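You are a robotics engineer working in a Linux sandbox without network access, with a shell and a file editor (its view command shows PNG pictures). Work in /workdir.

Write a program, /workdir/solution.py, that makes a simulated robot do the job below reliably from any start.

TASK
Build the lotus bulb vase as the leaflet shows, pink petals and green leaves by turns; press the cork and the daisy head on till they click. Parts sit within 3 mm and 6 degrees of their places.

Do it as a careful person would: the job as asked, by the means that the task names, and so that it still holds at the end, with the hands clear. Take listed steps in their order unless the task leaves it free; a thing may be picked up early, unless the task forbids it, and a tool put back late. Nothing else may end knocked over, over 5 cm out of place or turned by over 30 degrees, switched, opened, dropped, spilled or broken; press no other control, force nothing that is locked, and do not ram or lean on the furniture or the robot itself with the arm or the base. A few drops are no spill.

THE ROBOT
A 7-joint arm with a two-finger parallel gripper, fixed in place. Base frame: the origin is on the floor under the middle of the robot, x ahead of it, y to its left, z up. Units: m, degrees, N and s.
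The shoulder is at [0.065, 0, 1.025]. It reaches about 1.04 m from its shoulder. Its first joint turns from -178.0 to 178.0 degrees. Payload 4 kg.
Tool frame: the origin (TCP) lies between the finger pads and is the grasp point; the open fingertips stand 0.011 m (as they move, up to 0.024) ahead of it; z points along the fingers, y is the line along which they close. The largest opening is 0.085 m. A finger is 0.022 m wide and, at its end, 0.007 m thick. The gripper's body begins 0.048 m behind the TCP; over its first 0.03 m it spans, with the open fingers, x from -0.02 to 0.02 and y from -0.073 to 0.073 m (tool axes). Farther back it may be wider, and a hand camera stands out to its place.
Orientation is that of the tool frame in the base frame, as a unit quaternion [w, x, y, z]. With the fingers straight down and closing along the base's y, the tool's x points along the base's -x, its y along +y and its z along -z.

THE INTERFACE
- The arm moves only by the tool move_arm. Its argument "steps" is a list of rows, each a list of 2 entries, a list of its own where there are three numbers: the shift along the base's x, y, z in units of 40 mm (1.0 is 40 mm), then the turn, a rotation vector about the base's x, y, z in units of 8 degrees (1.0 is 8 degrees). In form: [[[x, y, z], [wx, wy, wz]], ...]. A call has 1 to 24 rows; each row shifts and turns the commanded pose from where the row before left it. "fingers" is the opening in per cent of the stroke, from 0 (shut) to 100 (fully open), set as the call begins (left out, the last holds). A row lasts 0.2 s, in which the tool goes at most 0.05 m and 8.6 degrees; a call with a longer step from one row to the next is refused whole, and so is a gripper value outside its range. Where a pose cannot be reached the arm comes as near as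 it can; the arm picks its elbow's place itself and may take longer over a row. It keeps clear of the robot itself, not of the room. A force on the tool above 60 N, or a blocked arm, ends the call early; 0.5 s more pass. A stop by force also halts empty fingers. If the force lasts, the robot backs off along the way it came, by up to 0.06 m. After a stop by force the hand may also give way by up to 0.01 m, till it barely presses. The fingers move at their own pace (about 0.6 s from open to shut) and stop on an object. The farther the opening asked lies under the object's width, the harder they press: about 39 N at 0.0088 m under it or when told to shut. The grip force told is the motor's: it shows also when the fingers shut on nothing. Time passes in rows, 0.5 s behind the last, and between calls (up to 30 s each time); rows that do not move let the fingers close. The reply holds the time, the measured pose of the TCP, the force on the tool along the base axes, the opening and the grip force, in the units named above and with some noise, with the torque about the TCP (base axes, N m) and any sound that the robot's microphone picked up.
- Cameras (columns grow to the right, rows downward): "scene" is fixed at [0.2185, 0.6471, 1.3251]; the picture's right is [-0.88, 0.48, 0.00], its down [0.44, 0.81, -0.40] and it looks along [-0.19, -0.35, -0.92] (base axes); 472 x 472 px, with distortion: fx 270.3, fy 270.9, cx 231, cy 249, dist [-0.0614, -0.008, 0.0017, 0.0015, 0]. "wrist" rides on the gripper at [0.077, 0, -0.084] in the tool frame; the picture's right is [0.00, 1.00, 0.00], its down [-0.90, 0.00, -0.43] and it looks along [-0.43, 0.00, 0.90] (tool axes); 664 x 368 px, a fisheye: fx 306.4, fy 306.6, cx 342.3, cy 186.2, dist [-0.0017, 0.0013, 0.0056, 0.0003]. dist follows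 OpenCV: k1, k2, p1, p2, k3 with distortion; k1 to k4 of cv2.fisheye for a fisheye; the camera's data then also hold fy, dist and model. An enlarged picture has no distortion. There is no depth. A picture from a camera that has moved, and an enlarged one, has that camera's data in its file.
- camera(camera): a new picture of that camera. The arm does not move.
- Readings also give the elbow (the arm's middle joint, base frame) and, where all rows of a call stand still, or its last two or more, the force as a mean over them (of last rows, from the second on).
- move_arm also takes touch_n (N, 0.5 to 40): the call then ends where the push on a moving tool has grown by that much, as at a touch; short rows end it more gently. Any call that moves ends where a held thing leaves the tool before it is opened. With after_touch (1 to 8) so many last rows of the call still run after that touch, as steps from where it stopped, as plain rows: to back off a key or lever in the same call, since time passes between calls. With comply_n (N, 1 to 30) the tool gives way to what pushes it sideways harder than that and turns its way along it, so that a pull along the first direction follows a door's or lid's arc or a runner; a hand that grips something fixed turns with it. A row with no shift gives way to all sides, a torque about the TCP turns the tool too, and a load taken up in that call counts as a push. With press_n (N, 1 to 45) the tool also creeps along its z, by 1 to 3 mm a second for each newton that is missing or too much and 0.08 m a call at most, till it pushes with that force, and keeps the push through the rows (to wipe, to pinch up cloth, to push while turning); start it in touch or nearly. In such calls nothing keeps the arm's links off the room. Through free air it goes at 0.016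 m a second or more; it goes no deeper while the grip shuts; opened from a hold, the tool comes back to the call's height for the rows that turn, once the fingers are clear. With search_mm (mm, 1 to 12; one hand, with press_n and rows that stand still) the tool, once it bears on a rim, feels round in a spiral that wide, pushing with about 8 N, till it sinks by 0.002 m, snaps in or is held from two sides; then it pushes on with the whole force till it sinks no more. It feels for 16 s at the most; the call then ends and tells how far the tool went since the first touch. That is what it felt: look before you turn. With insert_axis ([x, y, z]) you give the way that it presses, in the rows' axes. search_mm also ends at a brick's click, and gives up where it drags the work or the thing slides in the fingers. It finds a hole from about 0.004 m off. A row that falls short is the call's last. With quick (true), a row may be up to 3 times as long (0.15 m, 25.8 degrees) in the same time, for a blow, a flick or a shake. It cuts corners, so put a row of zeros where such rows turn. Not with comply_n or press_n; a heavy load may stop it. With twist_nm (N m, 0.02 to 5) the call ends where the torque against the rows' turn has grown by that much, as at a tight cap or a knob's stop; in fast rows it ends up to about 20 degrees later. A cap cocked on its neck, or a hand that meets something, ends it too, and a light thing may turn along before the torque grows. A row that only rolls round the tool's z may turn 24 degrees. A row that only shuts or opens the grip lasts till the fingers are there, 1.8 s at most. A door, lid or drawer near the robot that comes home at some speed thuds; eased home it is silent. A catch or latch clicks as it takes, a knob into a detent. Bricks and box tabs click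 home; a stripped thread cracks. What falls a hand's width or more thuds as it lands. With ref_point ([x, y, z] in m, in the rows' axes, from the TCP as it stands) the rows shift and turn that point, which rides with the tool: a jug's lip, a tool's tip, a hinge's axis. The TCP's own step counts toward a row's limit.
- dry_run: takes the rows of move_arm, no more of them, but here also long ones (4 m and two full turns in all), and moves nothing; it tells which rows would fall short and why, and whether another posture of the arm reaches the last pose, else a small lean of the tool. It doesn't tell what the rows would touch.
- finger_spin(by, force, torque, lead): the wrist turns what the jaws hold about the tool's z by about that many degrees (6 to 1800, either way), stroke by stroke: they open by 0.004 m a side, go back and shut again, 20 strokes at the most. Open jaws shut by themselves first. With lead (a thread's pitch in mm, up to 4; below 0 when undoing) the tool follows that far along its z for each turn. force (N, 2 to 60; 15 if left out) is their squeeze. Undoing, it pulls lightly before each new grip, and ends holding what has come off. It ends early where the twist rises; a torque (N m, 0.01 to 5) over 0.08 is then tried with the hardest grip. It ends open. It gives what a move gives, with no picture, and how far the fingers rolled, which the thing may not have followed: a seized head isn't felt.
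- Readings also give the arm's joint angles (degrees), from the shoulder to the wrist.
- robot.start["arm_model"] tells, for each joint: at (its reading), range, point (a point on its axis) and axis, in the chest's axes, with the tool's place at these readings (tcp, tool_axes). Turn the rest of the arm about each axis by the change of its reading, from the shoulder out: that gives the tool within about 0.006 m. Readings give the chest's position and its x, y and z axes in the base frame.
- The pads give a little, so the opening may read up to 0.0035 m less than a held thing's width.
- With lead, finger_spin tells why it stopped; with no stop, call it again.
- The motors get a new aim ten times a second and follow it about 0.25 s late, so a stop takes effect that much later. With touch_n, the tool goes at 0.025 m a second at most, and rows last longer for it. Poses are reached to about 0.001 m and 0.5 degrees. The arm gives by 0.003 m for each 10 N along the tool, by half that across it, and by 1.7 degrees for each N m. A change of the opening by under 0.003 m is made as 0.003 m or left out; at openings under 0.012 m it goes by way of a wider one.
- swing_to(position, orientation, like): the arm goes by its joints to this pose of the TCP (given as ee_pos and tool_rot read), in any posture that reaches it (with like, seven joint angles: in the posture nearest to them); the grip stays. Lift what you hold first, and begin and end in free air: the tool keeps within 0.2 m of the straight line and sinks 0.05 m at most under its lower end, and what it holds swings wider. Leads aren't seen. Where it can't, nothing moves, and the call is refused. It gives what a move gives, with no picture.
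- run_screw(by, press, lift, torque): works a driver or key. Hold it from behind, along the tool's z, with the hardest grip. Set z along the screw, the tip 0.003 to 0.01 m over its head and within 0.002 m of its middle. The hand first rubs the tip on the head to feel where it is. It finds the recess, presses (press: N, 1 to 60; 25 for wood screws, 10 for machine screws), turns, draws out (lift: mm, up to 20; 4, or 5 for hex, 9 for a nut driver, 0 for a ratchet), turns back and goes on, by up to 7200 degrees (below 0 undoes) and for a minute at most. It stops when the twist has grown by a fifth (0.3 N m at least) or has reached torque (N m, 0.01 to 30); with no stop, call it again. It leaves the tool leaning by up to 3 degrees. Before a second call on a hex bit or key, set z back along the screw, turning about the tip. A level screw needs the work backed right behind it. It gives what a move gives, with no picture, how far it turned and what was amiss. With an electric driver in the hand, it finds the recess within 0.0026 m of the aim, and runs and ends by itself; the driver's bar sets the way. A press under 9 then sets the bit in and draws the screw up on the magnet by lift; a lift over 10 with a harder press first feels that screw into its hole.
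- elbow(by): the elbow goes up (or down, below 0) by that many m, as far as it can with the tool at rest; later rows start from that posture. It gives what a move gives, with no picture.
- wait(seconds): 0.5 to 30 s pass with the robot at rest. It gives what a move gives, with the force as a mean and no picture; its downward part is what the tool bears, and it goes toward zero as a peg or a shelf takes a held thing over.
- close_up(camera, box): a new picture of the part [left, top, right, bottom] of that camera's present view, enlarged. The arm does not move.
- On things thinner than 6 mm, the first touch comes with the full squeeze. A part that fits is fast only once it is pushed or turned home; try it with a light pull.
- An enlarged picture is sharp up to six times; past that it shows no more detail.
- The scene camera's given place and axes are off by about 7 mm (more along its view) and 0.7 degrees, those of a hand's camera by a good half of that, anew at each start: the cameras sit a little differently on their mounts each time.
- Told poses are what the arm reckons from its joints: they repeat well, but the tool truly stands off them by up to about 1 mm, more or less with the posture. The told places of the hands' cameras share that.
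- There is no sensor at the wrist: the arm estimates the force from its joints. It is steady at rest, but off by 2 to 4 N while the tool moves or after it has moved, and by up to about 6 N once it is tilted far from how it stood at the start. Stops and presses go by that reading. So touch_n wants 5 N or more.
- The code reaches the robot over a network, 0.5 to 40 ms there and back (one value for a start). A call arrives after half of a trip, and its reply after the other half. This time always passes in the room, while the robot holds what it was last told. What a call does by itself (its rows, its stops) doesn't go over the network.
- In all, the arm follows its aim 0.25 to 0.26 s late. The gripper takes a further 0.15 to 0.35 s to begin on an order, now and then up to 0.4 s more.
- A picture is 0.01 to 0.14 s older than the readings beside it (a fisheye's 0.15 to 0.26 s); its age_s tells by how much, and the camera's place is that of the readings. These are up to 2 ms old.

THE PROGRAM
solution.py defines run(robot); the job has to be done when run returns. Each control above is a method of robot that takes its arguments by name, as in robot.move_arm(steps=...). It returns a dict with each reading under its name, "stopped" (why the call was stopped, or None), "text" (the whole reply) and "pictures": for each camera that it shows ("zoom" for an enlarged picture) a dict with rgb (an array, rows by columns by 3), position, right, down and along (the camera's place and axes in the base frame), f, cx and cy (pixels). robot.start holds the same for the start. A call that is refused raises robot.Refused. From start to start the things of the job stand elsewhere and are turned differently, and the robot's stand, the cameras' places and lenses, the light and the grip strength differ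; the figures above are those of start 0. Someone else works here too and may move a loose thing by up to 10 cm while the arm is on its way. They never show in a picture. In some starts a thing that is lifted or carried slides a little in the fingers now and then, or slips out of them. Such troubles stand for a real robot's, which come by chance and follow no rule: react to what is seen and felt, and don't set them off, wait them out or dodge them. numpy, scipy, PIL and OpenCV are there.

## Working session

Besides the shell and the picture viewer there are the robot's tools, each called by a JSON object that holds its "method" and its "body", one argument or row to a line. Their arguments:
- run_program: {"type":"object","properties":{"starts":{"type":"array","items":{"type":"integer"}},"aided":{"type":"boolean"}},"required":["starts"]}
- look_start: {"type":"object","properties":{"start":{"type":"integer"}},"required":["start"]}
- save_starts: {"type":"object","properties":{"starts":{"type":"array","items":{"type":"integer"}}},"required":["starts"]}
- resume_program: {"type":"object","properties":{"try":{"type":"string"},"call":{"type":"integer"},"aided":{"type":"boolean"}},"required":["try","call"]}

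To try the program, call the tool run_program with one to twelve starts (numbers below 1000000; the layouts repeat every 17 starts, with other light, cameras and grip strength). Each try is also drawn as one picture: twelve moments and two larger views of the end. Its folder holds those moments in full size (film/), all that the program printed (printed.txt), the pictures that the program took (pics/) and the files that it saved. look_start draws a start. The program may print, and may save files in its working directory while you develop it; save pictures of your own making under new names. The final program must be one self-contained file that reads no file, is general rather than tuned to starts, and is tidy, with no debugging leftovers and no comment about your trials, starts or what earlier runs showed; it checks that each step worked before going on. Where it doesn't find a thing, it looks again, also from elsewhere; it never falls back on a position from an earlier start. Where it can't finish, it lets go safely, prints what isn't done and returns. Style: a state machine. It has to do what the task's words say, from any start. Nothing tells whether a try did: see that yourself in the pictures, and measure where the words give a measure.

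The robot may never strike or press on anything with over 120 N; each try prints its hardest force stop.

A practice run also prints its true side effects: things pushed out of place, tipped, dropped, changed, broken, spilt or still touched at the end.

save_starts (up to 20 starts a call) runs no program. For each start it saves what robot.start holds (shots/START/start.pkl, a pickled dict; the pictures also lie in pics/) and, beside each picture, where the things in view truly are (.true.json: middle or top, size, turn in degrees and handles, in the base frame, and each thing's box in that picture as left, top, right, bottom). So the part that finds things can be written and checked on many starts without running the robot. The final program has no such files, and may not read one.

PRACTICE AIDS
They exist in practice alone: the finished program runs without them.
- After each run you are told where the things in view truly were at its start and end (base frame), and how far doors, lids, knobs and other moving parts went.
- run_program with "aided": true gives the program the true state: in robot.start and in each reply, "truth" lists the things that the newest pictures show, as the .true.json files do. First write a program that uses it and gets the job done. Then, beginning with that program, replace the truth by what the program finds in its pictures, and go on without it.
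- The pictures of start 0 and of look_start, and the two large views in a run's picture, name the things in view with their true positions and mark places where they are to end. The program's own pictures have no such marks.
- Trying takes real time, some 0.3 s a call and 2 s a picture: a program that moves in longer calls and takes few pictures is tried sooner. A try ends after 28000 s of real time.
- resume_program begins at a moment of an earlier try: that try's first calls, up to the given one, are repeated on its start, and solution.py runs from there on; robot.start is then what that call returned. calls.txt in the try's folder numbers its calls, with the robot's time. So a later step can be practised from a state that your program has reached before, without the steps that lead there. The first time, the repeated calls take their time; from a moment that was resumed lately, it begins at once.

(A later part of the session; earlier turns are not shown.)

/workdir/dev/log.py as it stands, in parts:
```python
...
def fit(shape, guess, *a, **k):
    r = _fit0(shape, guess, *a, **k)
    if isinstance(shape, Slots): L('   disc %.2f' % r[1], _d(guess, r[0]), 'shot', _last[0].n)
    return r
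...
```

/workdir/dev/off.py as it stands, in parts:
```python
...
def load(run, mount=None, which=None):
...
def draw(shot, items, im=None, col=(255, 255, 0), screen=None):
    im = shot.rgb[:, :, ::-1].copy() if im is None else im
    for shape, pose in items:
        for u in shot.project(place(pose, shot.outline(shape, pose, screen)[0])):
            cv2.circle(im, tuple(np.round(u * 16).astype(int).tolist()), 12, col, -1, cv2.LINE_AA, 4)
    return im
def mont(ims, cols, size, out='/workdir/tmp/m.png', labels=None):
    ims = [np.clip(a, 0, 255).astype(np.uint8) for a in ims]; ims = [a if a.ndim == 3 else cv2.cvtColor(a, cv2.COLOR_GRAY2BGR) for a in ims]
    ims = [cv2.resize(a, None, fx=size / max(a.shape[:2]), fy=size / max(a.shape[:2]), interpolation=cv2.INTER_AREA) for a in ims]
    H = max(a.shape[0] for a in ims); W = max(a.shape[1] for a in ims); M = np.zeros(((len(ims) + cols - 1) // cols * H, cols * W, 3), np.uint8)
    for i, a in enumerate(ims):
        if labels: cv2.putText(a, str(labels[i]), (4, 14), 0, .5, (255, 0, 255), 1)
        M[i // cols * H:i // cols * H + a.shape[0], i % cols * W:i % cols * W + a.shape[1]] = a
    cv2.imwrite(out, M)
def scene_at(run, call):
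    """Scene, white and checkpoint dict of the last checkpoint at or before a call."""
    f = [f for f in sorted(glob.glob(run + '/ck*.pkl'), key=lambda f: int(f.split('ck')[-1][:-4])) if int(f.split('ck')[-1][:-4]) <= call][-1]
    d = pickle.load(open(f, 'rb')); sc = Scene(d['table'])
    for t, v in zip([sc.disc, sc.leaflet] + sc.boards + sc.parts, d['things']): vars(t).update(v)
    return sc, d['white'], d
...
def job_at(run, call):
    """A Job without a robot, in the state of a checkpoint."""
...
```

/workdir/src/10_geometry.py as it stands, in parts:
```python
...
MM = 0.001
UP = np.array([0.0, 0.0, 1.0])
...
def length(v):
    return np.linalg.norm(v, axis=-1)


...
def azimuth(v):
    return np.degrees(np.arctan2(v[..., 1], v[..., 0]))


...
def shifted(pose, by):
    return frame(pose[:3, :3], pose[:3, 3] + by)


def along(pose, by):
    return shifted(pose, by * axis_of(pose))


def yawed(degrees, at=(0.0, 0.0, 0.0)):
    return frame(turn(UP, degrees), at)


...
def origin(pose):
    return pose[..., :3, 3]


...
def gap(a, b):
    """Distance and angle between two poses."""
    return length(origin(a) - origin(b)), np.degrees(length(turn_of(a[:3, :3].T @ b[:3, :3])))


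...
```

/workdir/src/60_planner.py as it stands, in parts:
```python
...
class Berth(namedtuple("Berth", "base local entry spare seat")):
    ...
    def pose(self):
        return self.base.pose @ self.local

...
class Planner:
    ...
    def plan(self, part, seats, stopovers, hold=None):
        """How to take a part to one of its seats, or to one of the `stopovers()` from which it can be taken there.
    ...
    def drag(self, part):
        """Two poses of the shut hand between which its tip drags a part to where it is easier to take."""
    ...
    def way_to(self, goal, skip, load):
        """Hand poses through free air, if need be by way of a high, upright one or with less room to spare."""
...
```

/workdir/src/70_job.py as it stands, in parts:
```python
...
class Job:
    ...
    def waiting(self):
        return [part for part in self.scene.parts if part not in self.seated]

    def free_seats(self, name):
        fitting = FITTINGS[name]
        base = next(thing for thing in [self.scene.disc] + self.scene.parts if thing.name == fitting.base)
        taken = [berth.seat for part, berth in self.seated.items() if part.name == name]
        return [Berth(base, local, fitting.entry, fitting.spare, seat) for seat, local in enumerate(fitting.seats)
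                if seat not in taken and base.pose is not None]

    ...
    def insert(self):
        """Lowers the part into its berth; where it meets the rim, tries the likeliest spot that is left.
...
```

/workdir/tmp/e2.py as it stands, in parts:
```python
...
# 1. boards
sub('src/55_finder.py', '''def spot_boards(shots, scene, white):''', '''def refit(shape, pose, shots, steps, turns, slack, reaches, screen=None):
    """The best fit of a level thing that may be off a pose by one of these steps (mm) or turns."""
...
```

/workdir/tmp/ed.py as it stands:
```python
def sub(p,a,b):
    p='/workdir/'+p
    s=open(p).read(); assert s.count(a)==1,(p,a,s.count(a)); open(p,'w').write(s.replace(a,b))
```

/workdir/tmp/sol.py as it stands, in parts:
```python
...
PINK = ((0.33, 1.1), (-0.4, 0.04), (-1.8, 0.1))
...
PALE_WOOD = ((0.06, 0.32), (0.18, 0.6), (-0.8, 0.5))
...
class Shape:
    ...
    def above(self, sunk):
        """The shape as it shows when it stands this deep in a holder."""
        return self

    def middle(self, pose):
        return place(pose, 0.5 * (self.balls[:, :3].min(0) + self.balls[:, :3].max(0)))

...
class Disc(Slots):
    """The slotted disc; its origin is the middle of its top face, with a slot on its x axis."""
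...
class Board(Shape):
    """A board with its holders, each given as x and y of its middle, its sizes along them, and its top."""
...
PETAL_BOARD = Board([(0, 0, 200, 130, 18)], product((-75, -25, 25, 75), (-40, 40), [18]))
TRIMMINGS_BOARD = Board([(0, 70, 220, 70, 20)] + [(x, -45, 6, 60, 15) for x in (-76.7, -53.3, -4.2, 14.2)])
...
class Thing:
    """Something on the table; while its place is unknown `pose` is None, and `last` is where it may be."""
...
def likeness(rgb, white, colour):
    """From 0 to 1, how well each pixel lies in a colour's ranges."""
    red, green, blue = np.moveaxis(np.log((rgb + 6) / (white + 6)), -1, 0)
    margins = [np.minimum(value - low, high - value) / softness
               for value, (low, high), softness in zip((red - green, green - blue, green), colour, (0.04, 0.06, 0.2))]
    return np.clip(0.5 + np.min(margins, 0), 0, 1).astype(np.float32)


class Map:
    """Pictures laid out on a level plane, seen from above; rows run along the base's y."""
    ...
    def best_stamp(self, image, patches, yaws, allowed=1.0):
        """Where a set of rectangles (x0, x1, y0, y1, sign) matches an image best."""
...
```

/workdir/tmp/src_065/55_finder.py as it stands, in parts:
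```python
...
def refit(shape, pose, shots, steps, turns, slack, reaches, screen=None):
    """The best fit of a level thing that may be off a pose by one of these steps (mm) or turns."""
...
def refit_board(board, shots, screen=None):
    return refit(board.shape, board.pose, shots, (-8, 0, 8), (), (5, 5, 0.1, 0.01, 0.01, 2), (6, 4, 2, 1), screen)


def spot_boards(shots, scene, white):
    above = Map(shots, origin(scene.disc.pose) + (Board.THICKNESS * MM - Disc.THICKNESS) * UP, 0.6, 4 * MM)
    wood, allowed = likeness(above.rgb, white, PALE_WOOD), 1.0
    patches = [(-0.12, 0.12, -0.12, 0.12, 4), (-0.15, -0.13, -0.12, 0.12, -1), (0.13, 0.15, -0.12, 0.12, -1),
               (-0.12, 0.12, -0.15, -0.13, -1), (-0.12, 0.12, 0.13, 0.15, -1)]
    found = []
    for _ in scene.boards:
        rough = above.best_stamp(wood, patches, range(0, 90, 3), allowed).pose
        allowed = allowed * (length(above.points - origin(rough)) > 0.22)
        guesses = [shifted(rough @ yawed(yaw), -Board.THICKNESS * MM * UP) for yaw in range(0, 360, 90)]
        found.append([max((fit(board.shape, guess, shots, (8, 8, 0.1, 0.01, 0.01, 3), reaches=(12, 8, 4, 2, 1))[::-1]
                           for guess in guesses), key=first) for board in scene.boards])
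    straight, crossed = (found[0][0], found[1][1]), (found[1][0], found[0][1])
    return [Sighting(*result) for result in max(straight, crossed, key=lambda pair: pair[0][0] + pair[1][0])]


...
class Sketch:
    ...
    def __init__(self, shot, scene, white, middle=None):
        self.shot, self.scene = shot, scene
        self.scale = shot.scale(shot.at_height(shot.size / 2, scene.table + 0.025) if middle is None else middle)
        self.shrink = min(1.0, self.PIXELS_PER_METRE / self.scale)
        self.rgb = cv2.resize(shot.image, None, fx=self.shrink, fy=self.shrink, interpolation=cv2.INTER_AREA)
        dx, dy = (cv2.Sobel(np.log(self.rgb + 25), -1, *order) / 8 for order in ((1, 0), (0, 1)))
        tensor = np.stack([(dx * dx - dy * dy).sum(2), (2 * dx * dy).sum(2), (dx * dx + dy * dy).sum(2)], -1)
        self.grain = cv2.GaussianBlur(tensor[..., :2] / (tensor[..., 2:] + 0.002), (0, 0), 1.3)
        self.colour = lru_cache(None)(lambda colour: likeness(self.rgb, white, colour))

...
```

```bash
cd /workdir && dmesg 2>/dev/null | tail -20; cat > tmp/a.py <<'E'
import sys,resource,tracemalloc; sys.path.insert(0,'dev')
from off import *
def rss(t): print(t, resource.getrusage(resource.RUSAGE_SELF).ru_maxrss//1024,'MB')
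rss('start')
for run,call in (('runs/066_start201',451),('runs/066_start210',512),('runs/066_start211',669),('runs/066_start211',77)):
    job=job_at(run,call+25); w=job.waiting(); alike=[p for p in w if p.name==w[0].name]
    for part in alike:
        if part.pose is None: continue
        job.part=part; tracemalloc.start(); t=time.time()
        try: p=job.planner.plan(part,job.free_seats(part.name),job.stopovers); job.planner.way_to(along(p.hand,-.045),(),np.zeros((0,4)))
        except OutOfGrasp:
            try: job.planner.drag(part)
            except Setback as e: print(e)
        print(run,part.name,'peak',tracemalloc.get_traced_memory()[1]>>20,'MB %.1fs'%(time.time()-t)); tracemalloc.stop()
rss('end')
E
python3 tmp/a.py
```

```text
start 93 MB
runs/066_start201 petal peak 23 MB 2.3s
runs/066_start201 petal peak 23 MB 1.0s
runs/066_start201 petal peak 23 MB 1.0s
runs/066_start201 petal peak 23 MB 1.0s
runs/066_start210 leaf peak 23 MB 1.4s
runs/066_start210 leaf peak 23 MB 1.3s
runs/066_start211 daisy peak 69 MB 9.9s
end 181 MB
```

```bash
cd /workdir && cat > tmp/a.py <<'E'
import sys; sys.path.insert(0,'dev')
from off import *
run='runs/066_start208'
sc,white,d=scene_at(run,104)
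print(sc.table,[(b.name,origin(b.pose),azimuth(b.pose[:3,0])) for b in sc.boards], origin(sc.disc.pose))
for p in sc.parts: print(p.name, None if p.pose is None else np.round(p.shape.middle(p.pose)*1e3,1))
S=load(run,d['mount'],which=[1,3,4,10,11,12,13,14,15])
ims=[draw(s,[(b.shape,b.pose) for b in sc.boards]) for s in S.values()]
mont(ims,3,520,labels=list(S))
E
python3 tmp/a.py; head -30 runs/066_start208/log.txt | cut -c1-180
```

```text
0.7604409837202453 [('petal board', array([0.56, 0.29, 0.76]), np.float64(-47.966746138413235)), ('trimmings board', array([0.23, 0.64, 0.76]), np.float64(-55.89572580724153))] [0.42 0.47 0.78]
large ring [420.  471.  785.3]
bulb [419.6 470.4 832.6]
small ring [525.5 256.9 781.4]
cork [552.9 141.7 779.5]
petal [251.1 684.9 813.8]
petal [306.6 602.8 813.8]
petal None
petal None
leaf [278.  645.2 802.9]
leaf [218.1 727.9 802.9]
leaf None
leaf None
stem None
daisy [718.  334.3 771.5]
SURVEY  #0 cpu 1
   disc 0.58 [ 0.06 -0.24 -0.14] mm [0. 0. 0.] deg shot 2
   disc 1.00 [-1.17 -0.9  -1.34] mm [ 0.4 -0.3 -0.1] deg shot 5
   disc 1.00 [-1.06  0.79  0.3 ] mm [ 0.2  0.2 -0.1] deg shot 6
   disc 1.00 [ 0.23  0.52 -0.34] mm [-0.3  0.   0. ] deg shot 7
   disc 1.00 [ 0.46  0.61 -1.32] mm [-0.3  0.1  0.1] deg shot 8
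   disc 1.00 [-0.65  1.11 -1.64] mm [ 0.5 -0.2 -0.4] deg shot 9
   missing ['petal', 'petal', 'leaf', 'leaf', 'stem']
CHOOSE  #47 cpu 48
APPROACH large ring #47 cpu 48
   plan w55 cost 0.00 lean 0->0 roll 43->5 final ('disc', 0) [ 0.   0.  16.6] pitch 0 open 69 cpu 48
   confirm large ring True 0.82/0.77 [479.3 308.4 782.2] tilt 0.0 moved [ 0.2 -0.1  0. ] shot 16
GRASP large ring #52 cpu 49
     #54 5 {'touch_n': 7} z801.9 F [-0.4, -1.4, 1.4] w69.4 0.1 |  | 
     #55 8 {'touch_n': 9} z801.6 F [-0.1, -1.7, 0.9] w69.4 0.0 |  | 
     #56 8 {'touch_n': 9} z801.6 F [-0.6, -1.5, 0.7] w69.4 0.0 |  | 
     #57 2 {'touch_n': 7} z799.0 F [-1.0, 0.8, 0.9] w69.4 0.0 |  | 
     #58 3 {'fingers': 53.64705882352941} z798.7 F [0.1, 0.1, 1.6] w55.1 49.7 |  | 
CARRY large ring #59 cpu 49
   measure large ring 0.71/0.97 [ 0.1  -0.3  -2.15] mm [-0.1 -0.  -0. ] deg shot 18 of 1 off axis [36]
   disc 1.00 [-0.09  0.11 -0.38] mm [ 0. -0. -0.] deg shot 19
INSERT large ring #65 cpu 51
     #66 7 {'touch_n': 9} z812.0 F [0.1, -1.5, 0.9] w55.1 49.5 |  | 
       at [ 0.1 -0.6  9.3] aim [-0.  0.]
     #67 9 {'touch_n': 9} z812.3 F [-0.6, 0.0, 1.0] w55.1 49.7 |  | 
       at [ 0.3 -0.1  9.6] aim [-0.  0.]
     #68 9 {'touch_n': 9} z812.8 F [-0.6, 0.1, -0.9] w55.1 49.8 |  | 
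       at [ 0.1  0.3 10.1] aim [-0.  0.]
     #69 8 {'touch_n': 9} z811.9 F [-0.4, -1.0, 1.4] w55.1 49.9 |  | 
       at [0.  0.1 9.2] aim [-0.  0.]
```

View /workdir/tmp/m.png

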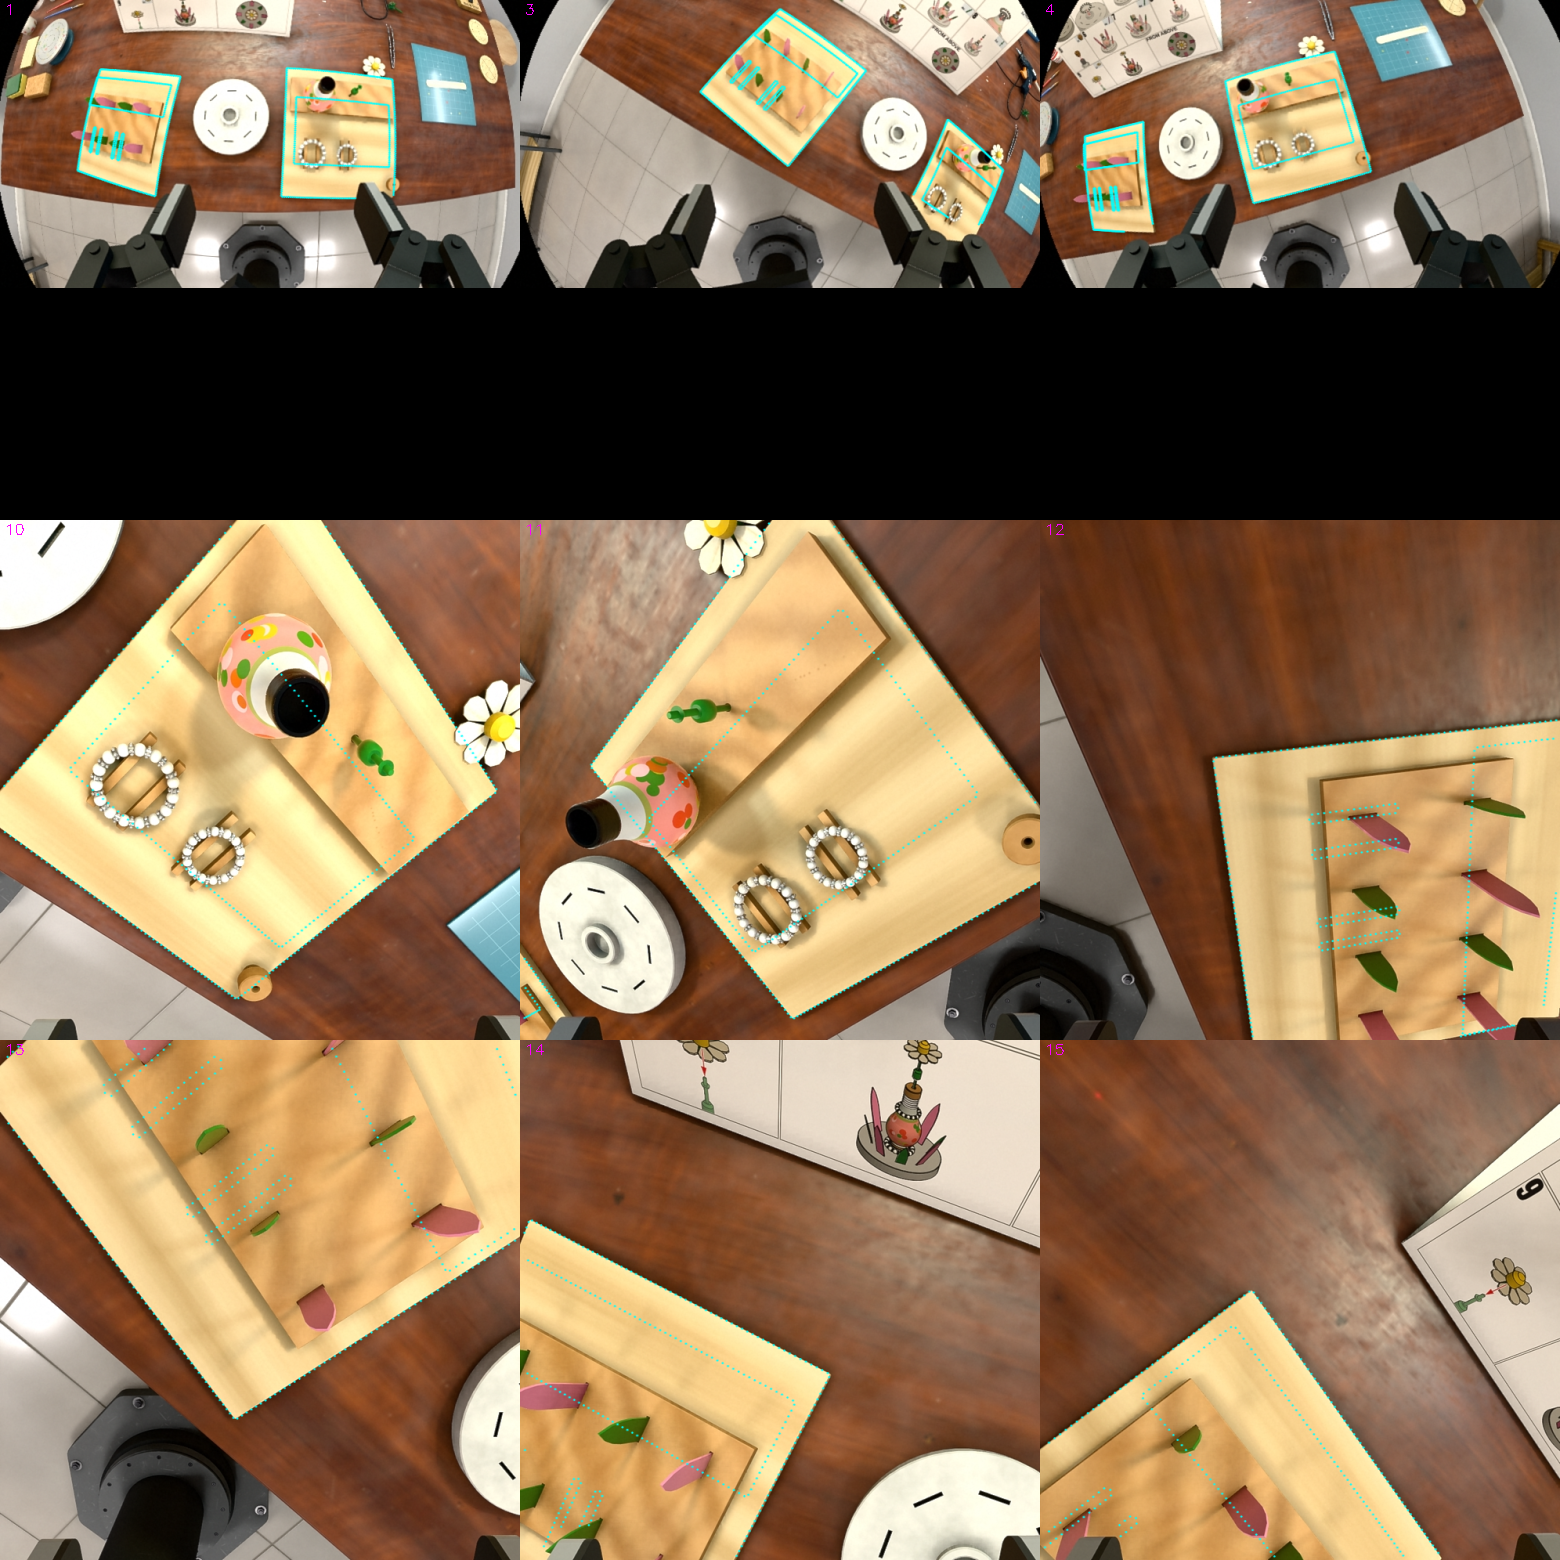

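```bash
cd /workdir; cat src/30_camera.py | sed -n '/^def fit/,$p'; sed -n 1,60p src/40_shapes.py | grep -n -i "PINK\|WOOD\|TAN\|WHITE\|GREEN\|SALMON\|PEARL\|BLACK"; ls -d runs/*/ | while read d; do [ -f $d/shot015.pkl ] && [ -f $d/log.txt ] && head -1 $d/log.txt | grep -q "SURVEY" && grep -q "missing" $d/log.txt && echo $d; done | wc -l
```

```text
def fit(shape, guess, shots, slack, about=None, screen=None, reaches=(2.0, 1.0, 0.5, 0.3)):
    """Moves a shape until its outline lies on the pictures' edges.

    `slack` is how far the guess may be off: mm along, then degrees round, the axes of the frame `about`.
    `screen(points, eye)` tells which points other things hide.  `reaches` are the search widths in mm.
    Returns the pose and the share of the outline that was found.
    """
    about = guess if about is None else about
    held = inverse(about) @ guess
    stiffness = 1 / np.r_[np.multiply(slack[:3], MM), np.radians(slack[3:]), 0.05 * MM] ** 2
    change, support = np.zeros(7), 0.0

    def moved(by):
        return about @ frame(spin(by[3:6]), by[:3]) @ held

    for reach in reaches:
        found, total, pose = [], 0, moved(change)
        for shot in shots:
            points, across = shot.outline(shape, pose, screen)
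            total += len(points)
            if len(points):
                scale = shot.scale(origin(pose)) * MM
                pixels, normal, strength = shot.edges(place(pose, points), across, max(reach * scale, 2.5),
                                                      shape.tint if reach > 0.6 else None)
                keep = strength > 3.0
                found.append((shot, points[keep], pixels[keep], normal[keep], max(scale, 4.0)))
        if sum(len(f[1]) for f in found) < 12:
            return guess, 0.0

        def misses(by):
            """In mm across the outline; the last entry of `by` lets all edges lie a little outside it."""
            return by[6] / MM + np.concatenate([((shot.project(place(moved(by), points)) - pixels) * normal).sum(1) / scale
                                                for shot, points, pixels, normal, scale in found])

        miss = misses(change)
        slopes = np.stack([(misses(change + nudge) - miss) / 1e-5 for nudge in 1e-5 * np.eye(7)], 1)
        step = np.zeros(7)
        for spread in reach * np.array([0.8, 0.5, 0.3, 0.2, 0.2]):
            weight = 0.1 / spread ** 2 / (1 + ((miss + slopes @ step) / spread) ** 2) ** 2
            step = -np.linalg.solve(slopes.T @ (slopes * weight[:, None]) + np.diag(stiffness),
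                                    slopes.T @ (weight * miss) + stiffness * change)
        change = change + step
        support = np.sum(np.abs(miss + slopes @ step) < 0.2) / total
    return moved(change), support
4:# Sizes are written in mm.  Every shape stands on its own z axis.
9:# Colours, as ranges of log(red / green), log(green / blue) and log(green), measured against the disc's white.
10:PINK = ((0.33, 1.1), (-0.4, 0.04), (-1.8, 0.1))
11:LEAF_GREEN = ((-2.0, 0.07), (0.8, 3.0), (-1.8, 0.1))
12:STEM_GREEN = ((-2.5, -0.6), (0.6, 3.0), (-1.8, 0.2))
14:TAN = ((0.245, 0.46), (0.38, 1.3), (-1.6, 0.1))
15:SALMON = ((0.18, 0.55), (-0.08, 0.16), (-0.75, 0.5))
16:WHITE = ((-0.1, 0.09), (-0.12, 0.15), (-1.0, 0.6))
17:BLACK = ((-1.5, 1.5), (-1.5, 1.5), (-5.0, -1.7))
18:PALE_WOOD = ((0.06, 0.32), (0.18, 0.6), (-0.8, 0.5))
21:def pinkness(rgb):
25:def greenness(rgb):
92
```

```bash
cd /workdir && cat > tmp/boards.py <<'E'
import sys,os; sys.path.insert(0,'dev')
from off import *
from multiprocessing import Pool
def one(run):
    try:
        ck=sorted(glob.glob(run+'/ck*.pkl'))[0]; call=int(ck[-7:-4])
        if call>75: return
        sc,white,d=scene_at(run,call)
        S=load(run,d['mount'],which=range(1,22)); W=[s for s in S.values() if s.fisheye][-3:]
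        close=[s for s in S.values() if not s.fisheye and s.n>W[-1].n+5][:6]
    except Exception as e: return run+' '+repr(e)
    out=[]; above=Map(W,origin(sc.disc.pose)+0.03*UP,0.6,4*MM); pink=likeness(above.rgb,white,PINK)*above.seen
    order=sorted(sc.boards,key=lambda b:-azimuth(origin(b.pose)))
    for b in order:
        inside=length(above.points-origin(b.pose))<0.15
        r=[]
        for shots,reach in ((W,(12,8,4,2,1)),(close,(6,4,2,1))):
            r.append([fit(sh,b.pose@yawed(y),shots,(8,8,.1,.01,.01,3),reaches=reach)[1] for sh,y in ((PETAL_BOARD,0),(TRIMMINGS_BOARD,0),(TRIMMINGS_BOARD,180))])
        out.append((pink[inside].sum(),r))
    (p0,r0),(p1,r1)=out
    return '%s %s pink %4.0f %4.0f | wide id %.2f flip %.2f | close id %.2f flip %.2f own %.2f %.2f'%(run[5:],order[0].name[:3],p0,p1,
        *[v for k in (0,1) for v in (r0[k][0]+max(r1[k][1:])-max(r0[k][1:])-r1[k][0], r1[k][1]-r1[k][2])], r0[1][0], r1[1][1])
runs=[r for r in sorted(glob.glob('runs/0[4-6]*')) if os.path.exists(r+'/shot015.pkl') and glob.glob(r+'/ck*.pkl')]
with Pool(2) as p: R=[r for r in p.map(one,runs) if r]
open('tmp/boards.txt','w').write('\n'.join(R))
E
time python3 tmp/boards.py; wc -l tmp/boards.txt; sort -k9 -n tmp/boards.txt | head -12; echo; sort -k11 -n tmp/boards.txt | head -6; echo;  sort -k15 -n tmp/boards.txt | head -6; echo; sort -k17 -n tmp/boards.txt | head -6; echo; awk '{print $4/($5+1), $0}' tmp/boards.txt | sort -n | head -6
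```

```text
71 tmp/boards.txt
065_start117 pet pink   30    2 | wide id 0.33 flip 0.14 | close id 0.52 flip 0.31 own 0.70 0.61
057_start100 pet pink   30    6 | wide id 0.35 flip 0.16 | close id 0.69 flip 0.42 own 0.81 0.83
066_start202 pet pink   33    6 | wide id 0.39 flip 0.18 | close id 0.72 flip 0.40 own 0.93 0.79
065_start126 pet pink   10    0 | wide id 0.40 flip 0.22 | close id 0.66 flip 0.38 own 0.91 0.72
042_start69 pet pink   33    0 | wide id 0.41 flip 0.19 | close id 0.62 flip 0.35 own 0.80 0.66
056_start83 pet pink   36    5 | wide id 0.41 flip 0.16 | close id 0.76 flip 0.44 own 0.89 0.86
057_start92 pet pink   23    0 | wide id 0.43 flip 0.22 | close id 0.55 flip 0.40 own 0.77 0.71
065_start143 pet pink   23    0 | wide id 0.43 flip 0.23 | close id 0.56 flip 0.38 own 0.84 0.76
045_start66 pet pink   31    0 | wide id 0.44 flip 0.17 | close id 0.69 flip 0.41 own 0.83 0.80
065_start121 pet pink   37    0 | wide id 0.45 flip 0.27 | close id 0.62 flip 0.31 own 0.87 0.60
066_start206 pet pink   36    0 | wide id 0.45 flip 0.28 | close id 0.65 flip 0.41 own 0.86 0.78
066_start211 pet pink   25    0 | wide id 0.45 flip 0.22 | close id 0.64 flip 0.44 own 0.85 0.82

065_start117 pet pink   30    2 | wide id 0.33 flip 0.14 | close id 0.52 flip 0.31 own 0.70 0.61
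056_start83 pet pink   36    5 | wide id 0.41 flip 0.16 | close id 0.76 flip 0.44 own 0.89 0.86
057_start100 pet pink   30    6 | wide id 0.35 flip 0.16 | close id 0.69 flip 0.42 own 0.81 0.83
045_start66 pet pink   31    0 | wide id 0.44 flip 0.17 | close id 0.69 flip 0.41 own 0.83 0.80
066_start202 pet pink   33    6 | wide id 0.39 flip 0.18 | close id 0.72 flip 0.40 own 0.93 0.79
042_start69 pet pink   33    0 | wide id 0.41 flip 0.19 | close id 0.62 flip 0.35 own 0.80 0.66

062_start102 pet pink   30    0 | wide id 0.55 flip 0.29 | close id 0.38 flip 0.38 own 0.48 0.77
057_start90 pet pink   34    0 | wide id 0.52 flip 0.25 | close id 0.43 flip 0.28 own 0.72 0.70
057_start94 pet pink   36    0 | wide id 0.54 flip 0.25 | close id 0.46 flip 0.40 own 0.52 0.77
066_start201 pet pink   39    0 | wide id 0.49 flip 0.24 | close id 0.49 flip 0.31 own 0.67 0.60
066_start204 pet pink   35    1 | wide id 0.52 flip 0.28 | close id 0.50 flip 0.34 own 0.64 0.65
056_start79 pet pink   19    0 | wide id 0.51 flip 0.25 | close id 0.51 flip 0.31 own 0.85 0.72

057_start90 pet pink   34    0 | wide id 0.52 flip 0.25 | close id 0.43 flip 0.28 own 0.72 0.70
057_start96 pet pink   25    0 | wide id 0.57 flip 0.28 | close id 0.53 flip 0.28 own 0.90 0.67
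042_start60 pet pink   35    1 | wide id 0.54 flip 0.25 | close id 0.63 flip 0.30 own 0.87 0.61
065_start113 pet pink   26    0 | wide id 0.58 flip 0.27 | close id 0.64 flip 0.30 own 0.92 0.66
042_start61 pet pink   38    0 | wide id 0.51 flip 0.27 | close id 0.63 flip 0.31 own 0.91 0.64
056_start79 pet pink   19    0 | wide id 0.51 flip 0.25 | close id 0.51 flip 0.31 own 0.85 0.72

4.28571 057_start100 pet pink   30    6 | wide id 0.35 flip 0.16 | close id 0.69 flip 0.42 own 0.81 0.83
4.71429 066_start202 pet pink   33    6 | wide id 0.39 flip 0.18 | close id 0.72 flip 0.40 own 0.93 0.79
6 056_start83 pet pink   36    5 | wide id 0.41 flip 0.16 | close id 0.76 flip 0.44 own 0.89 0.86
6.83333 040_start55 pet pink   41    5 | wide id 0.46 flip 0.22 | close id 0.68 flip 0.40 own 0.92 0.83
8.8 057_start97 pet pink   44    4 | wide id 0.50 flip 0.25 | close id 0.56 flip 0.37 own 0.77 0.80
9.25 057_start91 pet pink   37    3 | wide id 0.52 flip 0.26 | close id 0.71 flip 0.39 own 0.94 0.80
real	0m59.382s
user	1m35.797s
sys	0m4.835s
```

```bash
cd /workdir && grep 208 tmp/boards.txt; grep -v " pet " tmp/boards.txt; cat > tmp/a.py <<'E'
import sys; sys.path.insert(0,'dev')
from off import *
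run='runs/066_start208'
sc,white,d=scene_at(run,47)
S=load(run,d['mount'],which=range(1,5)); shots=[s for s in S.values() if s.fisheye]
above = Map(shots, origin(sc.disc.pose) + (Board.THICKNESS * MM - Disc.THICKNESS) * UP, 0.6, 4 * MM)
wood, allowed = likeness(above.rgb, white, PALE_WOOD), 1.0
print(white)
patches = [(-0.12, 0.12, -0.12, 0.12, 4), (-0.15, -0.13, -0.12, 0.12, -1), (0.13, 0.15, -0.12, 0.12, -1),
               (-0.12, 0.12, -0.15, -0.13, -1), (-0.12, 0.12, 0.13, 0.15, -1)]
for _ in sc.boards:
    m,rough = above.best_stamp(wood, patches, range(0, 90, 3), allowed)
    allowed = allowed * (length(above.points - origin(rough)) > 0.22)
    print(m,origin(rough),azimuth(rough[:3,0]))
    for b in sc.boards:
        for yaw in range(0,360,90):
            p,s=fit(b.shape, shifted(rough @ yawed(yaw), -Board.THICKNESS * MM * UP), shots, (8, 8, 0.1, 0.01, 0.01, 3), reaches=(12, 8, 4, 2, 1))
            print('  ',b.name,yaw,'%.2f'%s,np.round(origin(p)*1e3),'%.1f'%azimuth(p[:3,0]))
mont([above.rgb[::-1,:,::-1],wood[::-1]*255],2,500)
E
python3 tmp/a.py
```

```text
066_start208 tri pink   31    0 | wide id 0.47 flip 0.22 | close id 0.75 flip 0.35 own 0.93 0.83
066_start208 tri pink   31    0 | wide id 0.47 flip 0.22 | close id 0.75 flip 0.35 own 0.93 0.83
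[254.6  254.58 248.79]
0.7947003 [0.56 0.29 0.77] 42.0
   petal board 0 0.28 [564. 294. 760.] 41.9
   petal board 90 0.61 [556. 291. 760.] 132.0
   petal board 180 0.29 [564. 294. 760.] -138.2
   petal board 270 0.61 [556. 291. 760.] -48.0
   trimmings board 0 0.23 [557. 294. 760.] 44.7
   trimmings board 90 0.54 [556. 291. 760.] 132.0
   trimmings board 180 0.37 [559. 281. 760.] -137.9
   trimmings board 270 0.76 [556. 291. 760.] -48.0
0.7640450596809387 [0.22 0.64 0.77] 29.999999999999996
   petal board 0 0.26 [224. 640. 760.] 31.1
   petal board 90 0.39 [226. 643. 760.] 122.3
   petal board 180 0.25 [224. 640. 760.] -149.0
   petal board 270 0.37 [226. 643. 760.] -57.7
   trimmings board 0 0.25 [221. 641. 760.] 29.1
   trimmings board 90 0.31 [226. 642. 760.] 121.0
   trimmings board 180 0.25 [221. 642. 760.] -150.2
   trimmings board 270 0.54 [229. 645. 760.] -56.0
```

View /workdir/tmp/m.png

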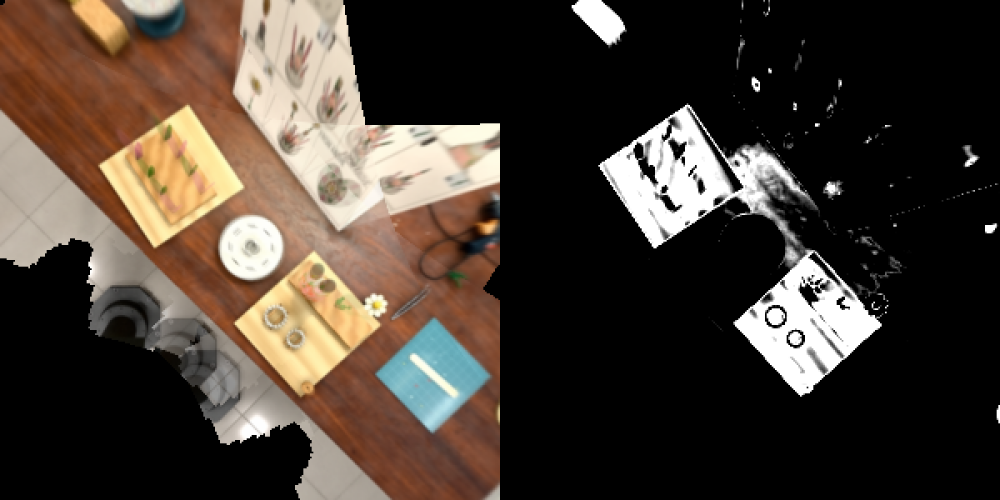

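```bash
cd /workdir && cat > tmp/e.py <<'E'
from ed import sub
sub('src/55_finder.py','''def spot_boards(shots, scene, white):
    above''','''def spot_boards(shots, scene, white):
    """Two patches of pale wood are fitted by their outer edges, and then told apart by their holders."""
    above''')
sub('src/55_finder.py','''        guesses = [shifted(rough @ yawed(yaw), -Board.THICKNESS * MM * UP) for yaw in range(0, 360, 90)]
        found.append([max((fit(board.shape, guess, shots, (8, 8, 0.1, 0.01, 0.01, 3), reaches=(12, 8, 4, 2, 1))[::-1]
                           for guess in guesses), key=first) for board in scene.boards])
''','''        guesses, slack = [along(rough @ yawed(yaw), -Board.THICKNESS * MM) for yaw in (0, 90)], (8, 8, 0.1, 0.01, 0.01, 3)
        bare = max((refit(Board([]), guess, shots, (-8, 0, 8), (-4, 4), slack, (12, 8, 4, 2, 1)) for guess in guesses), key=first)
        found.append([max((fit(board.shape, bare.pose @ yawed(yaw), shots, slack, reaches=(4, 2, 1))[::-1] for yaw in (0, 180)), key=first)
                      for board in scene.boards])
''')
sub('src/55_finder.py','''        self.rgb = cv2.resize(shot.image, None, fx=self.shrink, fy=self.shrink, interpolation=cv2.INTER_AREA)
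        dx, dy = (cv2.Sobel(np.log(self.rgb + 25), -1, *order) / 8 for order in ((1, 0), (0, 1)))
''','''        rgb = cv2.resize(shot.image, None, fx=self.shrink, fy=self.shrink, interpolation=cv2.INTER_AREA)
        dx, dy = (cv2.Sobel(np.log(rgb + 25), -1, *order) / 8 for order in ((1, 0), (0, 1)))
''')
sub('src/55_finder.py','likeness(self.rgb, white, colour))','likeness(rgb, white, colour))')
E
cd tmp && python3 e.py; cd ..; grep -n "\.rgb" src/55_finder.py src/65_lookout.py | cut -c1-120; cat > tmp/boards.py <<'E'
import sys,os; sys.path.insert(0,'dev')
from off import *
from multiprocessing import Pool
def one(run):
    ck=sorted(glob.glob(run+'/ck*.pkl'))[0]; call=int(ck[-7:-4])
    if call>75: return
    sc,white,d=scene_at(run,call)
    S=load(run,d['mount'],which=range(1,22)); W=[s for s in S.values() if s.fisheye][-3:]
    close=[s for s in S.values() if not s.fisheye and s.n>W[-1].n+5][:6]
    order=sorted(sc.boards,key=lambda b:-azimuth(origin(b.pose)))
    ref=[refit_board(Thing('',sh,b.pose),close).pose for sh,b in zip((PETAL_BOARD,TRIMMINGS_BOARD),order)]
    out=[]
    for shots in (W,W[-2:],list(load(run,None,which=[1]+[s.n for s in W]).values())[-3:]):
        t=time.time(); r=spot_boards(shots,sc,white)
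        out.append('%.2f %.2f %.1f %.1f %.1f'%(r[0].merit,r[1].merit,gap(r[0].pose,ref[0])[0]*1e3,gap(r[1].pose,ref[1])[0]*1e3,gap(r[1].pose,ref[1])[1]))
    return run[5:]+' '+' | '.join(out)+' %.1fs'%(time.time()-t)
runs=[r for r in sorted(glob.glob('runs/0[4-6]*')) if os.path.exists(r+'/shot015.pkl') and glob.glob(r+'/ck*.pkl')]
with Pool(2) as p: R=[r for r in p.map(one,runs) if r]
open('tmp/boards.txt','w').write('\n'.join(R))
E
time python3 tmp/boards.py; for k in 2 3; do sort -k$k -n tmp/boards.txt | head -3; echo; done; for k in 4 5 6 10 11 16 17; do sort -k$k -n -r tmp/boards.txt | head -2; echo; done
```

```text
src/55_finder.py:29:        self.rgb = (total / weights[..., None]).astype(np.float32)
src/55_finder.py:57:        dark, stencil = darkness(above.rgb), above.stencil(Disc.RADIUS)
src/55_finder.py:73:        down, right = np.gradient(cv2.GaussianBlur(darkness(above.rgb), (0, 0), 1.0))
src/55_finder.py:100:    wood, allowed = likeness(above.rgb, white, PALE_WOOD), 1.0
src/55_finder.py:122:    rough = above.best_stamp(likeness(above.rgb, white, WHITE), patches, away - 90 + np.arange(-45,
065_start117 0.76 0.73 2.3 3.1 0.0 | 0.71 0.71 2.3 2.7 0.0 | 0.79 0.70 4.9 3.9 0.2 1.5s
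057_start100 0.79 0.77 1.4 0.8 0.0 | 0.75 0.76 1.3 0.8 0.0 | 0.32 0.49 6.9 6.2 0.1 3.5s
065_start143 0.80 0.79 0.4 1.6 0.0 | 0.77 0.80 0.4 1.3 0.0 | 0.40 0.38 493.2 501.1 86.1 2.7s

065_start117 0.76 0.73 2.3 3.1 0.0 | 0.71 0.71 2.3 2.7 0.0 | 0.79 0.70 4.9 3.9 0.2 1.5s
042_start69 0.88 0.74 1.3 1.0 0.1 | 0.76 0.68 1.0 1.2 0.1 | 0.93 0.80 5.6 5.5 0.2 2.0s
040_start55 0.92 0.75 0.8 0.9 0.0 | 0.90 0.75 0.9 0.9 0.0 | 0.76 0.68 0.5 2.4 0.3 1.5s

066_start204 0.89 0.76 2.6 2.1 0.1 | 0.85 0.66 2.4 2.1 0.0 | 0.82 0.71 3.3 2.0 0.1 2.0s
065_start117 0.76 0.73 2.3 3.1 0.0 | 0.71 0.71 2.3 2.7 0.0 | 0.79 0.70 4.9 3.9 0.2 1.5s

065_start117 0.76 0.73 2.3 3.1 0.0 | 0.71 0.71 2.3 2.7 0.0 | 0.79 0.70 4.9 3.9 0.2 1.5s
066_start204 0.89 0.76 2.6 2.1 0.1 | 0.85 0.66 2.4 2.1 0.0 | 0.82 0.71 3.3 2.0 0.1 2.0s

056_start76 0.88 0.83 1.0 0.5 0.2 | 0.87 0.76 0.8 0.7 0.1 | 0.42 0.36 17.3 17.9 89.9 3.1s
066_start209 0.90 0.85 1.2 1.2 0.1 | 0.91 0.85 1.3 1.2 0.1 | 0.74 0.73 3.9 3.9 0.1 3.1s

066_start204 0.89 0.76 2.6 2.1 0.1 | 0.85 0.66 2.4 2.1 0.0 | 0.82 0.71 3.3 2.0 0.1 2.0s
065_start117 0.76 0.73 2.3 3.1 0.0 | 0.71 0.71 2.3 2.7 0.0 | 0.79 0.70 4.9 3.9 0.2 1.5s

065_start117 0.76 0.73 2.3 3.1 0.0 | 0.71 0.71 2.3 2.7 0.0 | 0.79 0.70 4.9 3.9 0.2 1.5s
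066_start204 0.89 0.76 2.6 2.1 0.1 | 0.85 0.66 2.4 2.1 0.0 | 0.82 0.71 3.3 2.0 0.1 2.0s

066_start203 0.92 0.84 1.0 1.2 0.0 | 0.96 0.82 1.0 1.1 0.0 | 0.34 0.40 495.9 508.9 85.1 3.3s
065_start143 0.80 0.79 0.4 1.6 0.0 | 0.77 0.80 0.4 1.3 0.0 | 0.40 0.38 493.2 501.1 86.1 2.7s

066_start203 0.92 0.84 1.0 1.2 0.0 | 0.96 0.82 1.0 1.1 0.0 | 0.34 0.40 495.9 508.9 85.1 3.3s
065_start143 0.80 0.79 0.4 1.6 0.0 | 0.77 0.80 0.4 1.3 0.0 | 0.40 0.38 493.2 501.1 86.1 2.7s

real	4m12.027s
user	8m7.271s
sys	0m4.611s
```

```bash
cd /workdir; sed -n '/^class Lathe/,/^class Stick/p' src/40_shapes.py; sed -n '/^class Disc/,/^class Board/p' src/40_shapes.py; sed -n 9,32p src/40_shapes.py; awk '/DROP/{f=1} f' runs/066_start202/log.txt | cut -c1-220; cat > tmp/a.py <<'E'
import sys; sys.path.insert(0,'dev')
from off import *
run='runs/066_start202'
sc,white,d=scene_at(run,120)
S=load(run,d['mount'],which=[29,30,31,32,33,34,35,36,78,79,80,81])
mont([s.rgb[:,:,::-1] for s in S.values()],4,380,labels=list(S))
E
python3 tmp/a.py
```

```text
class Lathe(Shape):
    """A turned shape, given by (radius, height) from the foot up; `rims` are circles that show as edges."""

    def __init__(self, profile, rims, rests, marks, patch):
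        self.profile, self.rests, self.marks, self.patch = np.array(profile) * MM, rests, marks, patch
        self.rims = joined([circle(radius * MM, height * MM, 1.2 * MM) for radius, height in rims])
        corners = np.r_[[[0, self.profile[0, 1]]], self.profile, [[0, self.profile[-1, 1]]]]
        corners = np.insert(corners, 1, 0, axis=1)
        skin = joined([line(a, b, unit(np.cross([0, 1, 0], b - a)), MM) for a, b in zip(corners, corners[1:])])
        self.flanks = [column[np.abs(skin[2][:, 0]) > 0.1] for column in skin]
        middles = np.arange(corners[0, 2] + 2 * MM, corners[-1, 2] - MM, 3 * MM)[:, None] * UP
        inner = np.c_[middles, length(middles[:, None] - skin[0]).min(1)]
        outer = [(r, z) for r, z in rims if (r, z) in profile]
        self.balls = np.concatenate([inner] + [beads(circle((r - 0.5) * MM, np.clip(z, 0.5, profile[-1][1] - 0.5) * MM,
                                                           4 * MM)[0], 0.5 * MM) for r, z in outer])

    def hides(self, points, eye):
        path = points[:, None] + unit(eye - points)[:, None] * MM * np.geomspace(0.6, 90, 40)[:, None]
        radius = np.interp(path[..., 2], self.profile[:, 1] + 1e-9 * np.arange(len(self.profile)), self.profile[:, 0], 0, 0)
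        return (length(path[..., :2]) < radius - 0.08 * MM).any(1)

    def pieces(self, eye):
        points, tangents, normals = self.flanks
        cosine = ((normals * points).sum(1) - normals[:, 2] * eye[2]) / (normals[:, 0] * length(eye[:2]) + 1e-12)
        edge = np.abs(cosine) < 1
        pieces = [self.rims]
        for sign in (-1, 1):
            outward = heading(azimuth(eye) + sign * np.degrees(np.arccos(cosine[edge])))
            columns = [column[edge, :1] * outward + column[edge, 2:] * UP for column in self.flanks]
            kept = np.unique(np.cumsum(length(np.diff(columns[0], axis=0, prepend=0))) // MM, return_index=True)[1]
            pieces.append([column[kept] for column in columns])
        return pieces

    def outline(self, eye):
        columns = joined(self.pieces(eye))
        shown = ~self.hides(columns[0], eye)
        return [column[shown] for column in columns]


class Daisy(Lathe):
    """A hub and a boss, with eight flat petals between them."""
    RADIUS, UNDERSIDE, TOP = 28 * MM, 8.9 * MM, 10.4 * MM
    spins, topples = np.arange(0, 45, 5), [(58, 22.5, 0)]

    def __init__(self):
        super().__init__([(7, 0), (7, 10.4), (8.5, 10.4), (8.5, 18.5), (5, 22)], [(7, 0), (8.5, 18.5), (5, 22)],
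                         [(0, 0, 0), (27, 22.5, 0), (153, 22.5, 0), (180, 0, 0)],
                         [(WHITE, MM * (21 * heading(np.arange(0, 360, 45)) + 10 * UP)), (YELLOW, core(4, 20))], (14, 26, 0.3))
        side = [(15, 5.5), (19, 7.5), (24.5, 6.75), (28, 3)]
        corners = np.array([(x, -y, 0) for x, y in side] + [(x, y, 0) for x, y in side[::-1]]) * MM
        petals = [place(yawed(45 * k), corners) for k in range(8)]
        self.petals = joined([piece for petal in petals for piece in polygon(petal, 1.6 * MM)[:-1]])
        middle = 0.5 * (self.UNDERSIDE + self.TOP)
        self.balls = np.concatenate([self.balls] + [beads(circle(r * MM, middle, 4 * MM)[0], 0.75 * MM)
                                                    for r in (12, 17, 22, 27.2)])

    def marks_from(self, eye):
        return self.marks if eye[2] > self.TOP else [self.marks[0], (STEM_GREEN, core(4, 2))]

    def pieces(self, eye):
        points, tangents, outwards = self.petals
        return super().pieces(eye) + [(points + UP * (self.TOP if eye[2] > self.TOP else self.UNDERSIDE), tangents, outwards)]

    def hides(self, points, eye):
        share = (0.5 * (self.UNDERSIDE + self.TOP) - points[:, 2]) / (eye[2] - points[:, 2])
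        crossing = points + share[:, None] * (eye - points)
        return super().hides(points, eye) | (share > 0) & (length(crossing[:, :2]) < self.RADIUS)


class Ring(Shape):
    """Pearls with spacers between them; the origin is the ring's middle."""
    rests, spins, tilts = [(0, 0, 0)], np.arange(0, 25, 4), range(0, 61, 10)

    def __init__(self, radius, pearl, count):
        self.radius, self.pearl = radius * MM, pearl * MM
        self.balls = beads(self.radius * heading(np.linspace(0, 360, 2 * count, endpoint=False)), self.pearl)
        self.marks, self.patch = [(WHITE, self.balls[::2, :3])], (radius - pearl, radius + pearl, 0.35)

    def outline(self, eye):
        middles = self.balls[::2, :3]
        sight = unit(eye - middles)
        tangent = np.cross(UP, middles)
        across = unit(np.cross(tangent, sight))
        beside = np.cross(sight, across)
        pieces = []
        for angle in np.radians(np.add.outer([0, 180], [-30, -15, 0, 15, 30]).ravel()):
            outward = np.cos(angle) * across + np.sin(angle) * beside
            pieces.append((middles + self.pearl * outward, np.cross(sight, outward), outward))
        return joined(pieces)


class Stick(Shape):
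class Disc(Slots):
    """The slotted disc; its origin is the middle of its top face, with a slot on its x axis."""
    RADIUS, THICKNESS, HUB, SLOT_RADIUS, SLOT_DEPTH, SLANT = 75 * MM, 20 * MM, 8 * MM, 50 * MM, 14 * MM, 23.0
    turns = np.arange(0, 360, 45)

    def __init__(self):
        super().__init__([yawed(way - 90, self.SLOT_RADIUS * heading(way)) for way in range(0, 360, 45)])
        self.solids = [prism(circle(self.RADIUS, 0, 1)[0]), prism(circle(18 * MM, self.HUB, 1)[0])]
        self.seats = [along(mouth @ frame(turn([1, 0, 0], -self.SLANT)), -self.SLOT_DEPTH) for mouth in self.mouths]


class Board(Shape):
# Colours, as ranges of log(red / green), log(green / blue) and log(green), measured against the disc's white.
PINK = ((0.33, 1.1), (-0.4, 0.04), (-1.8, 0.1))
LEAF_GREEN = ((-2.0, 0.07), (0.8, 3.0), (-1.8, 0.1))
STEM_GREEN = ((-2.5, -0.6), (0.6, 3.0), (-1.8, 0.2))
YELLOW = ((0.08, 0.32), (1.0, 3.5), (-0.9, 0.5))
TAN = ((0.245, 0.46), (0.38, 1.3), (-1.6, 0.1))
SALMON = ((0.18, 0.55), (-0.08, 0.16), (-0.75, 0.5))
WHITE = ((-0.1, 0.09), (-0.12, 0.15), (-1.0, 0.6))
BLACK = ((-1.5, 1.5), (-1.5, 1.5), (-5.0, -1.7))
PALE_WOOD = ((0.06, 0.32), (0.18, 0.6), (-0.8, 0.5))


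def pinkness(rgb):
    return (0.5 * (rgb[..., 0] + rgb[..., 2]) - rgb[..., 1]) / (rgb.mean(-1) + 10)


def greenness(rgb):
    return (rgb[..., 1] - 0.7 * rgb[..., 0] - 0.3 * rgb[..., 2]) / (rgb.mean(-1) + 10)


def darkness(rgb):
    return -np.log(rgb.mean(-1) + 20)


   DROP at [602. 328. 905.]
     #118 4 {'fingers': 64.47058823529412} z923.8 F [1.4, 0.5, 0.8] w54.7 0.1 |  | heard: thud
RECOVER small ring #119 cpu 54 the hand did not get where it should (injected)
   short 48.23
STAND_BACK small ring #119 cpu 54
LOCATE small ring #122 cpu 54
   study small ring False 0.21/0.54 [566.7 373.5 783.5] axis az 145 tilt 39.3 x tilt 128.4 sunk 18.5 from [559. 383. 858.] shots [29, 30, 31] cpu 60
   study small ring False 0.37/0.49 [558.  382.2 791.6] axis az 178 tilt 2.4 x tilt 89.7 sunk -1.0 from [559. 383. 790.] shots [32, 33, 34] cpu 66
   study small ring False 0.29/0.06 [244.5  60.  754.8] axis az -127 tilt 62.8 x tilt 150.7 sunk 24.6 from [236.  52. 763.] shots [55, 56, 57] cpu 79
RECOVER small ring #289 cpu 86 the small ring is nowhere to be seen
STAND_BACK small ring #289 cpu 86
LOCATE small ring #292 cpu 86
   study small ring False 0.19/0.61 [551.6 384.7 782.7] axis az -11 tilt 10.4 x tilt 98.7 sunk 10.9 from [559. 383. 858.] shots [78, 79, 80] cpu 92
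   study small ring False 0.36/0.47 [560.1 382.4 790.3] axis az 166 tilt 1.3 x tilt 90.1 sunk 0.5 from [559. 383. 790.] shots [81, 82, 83] cpu 99
```

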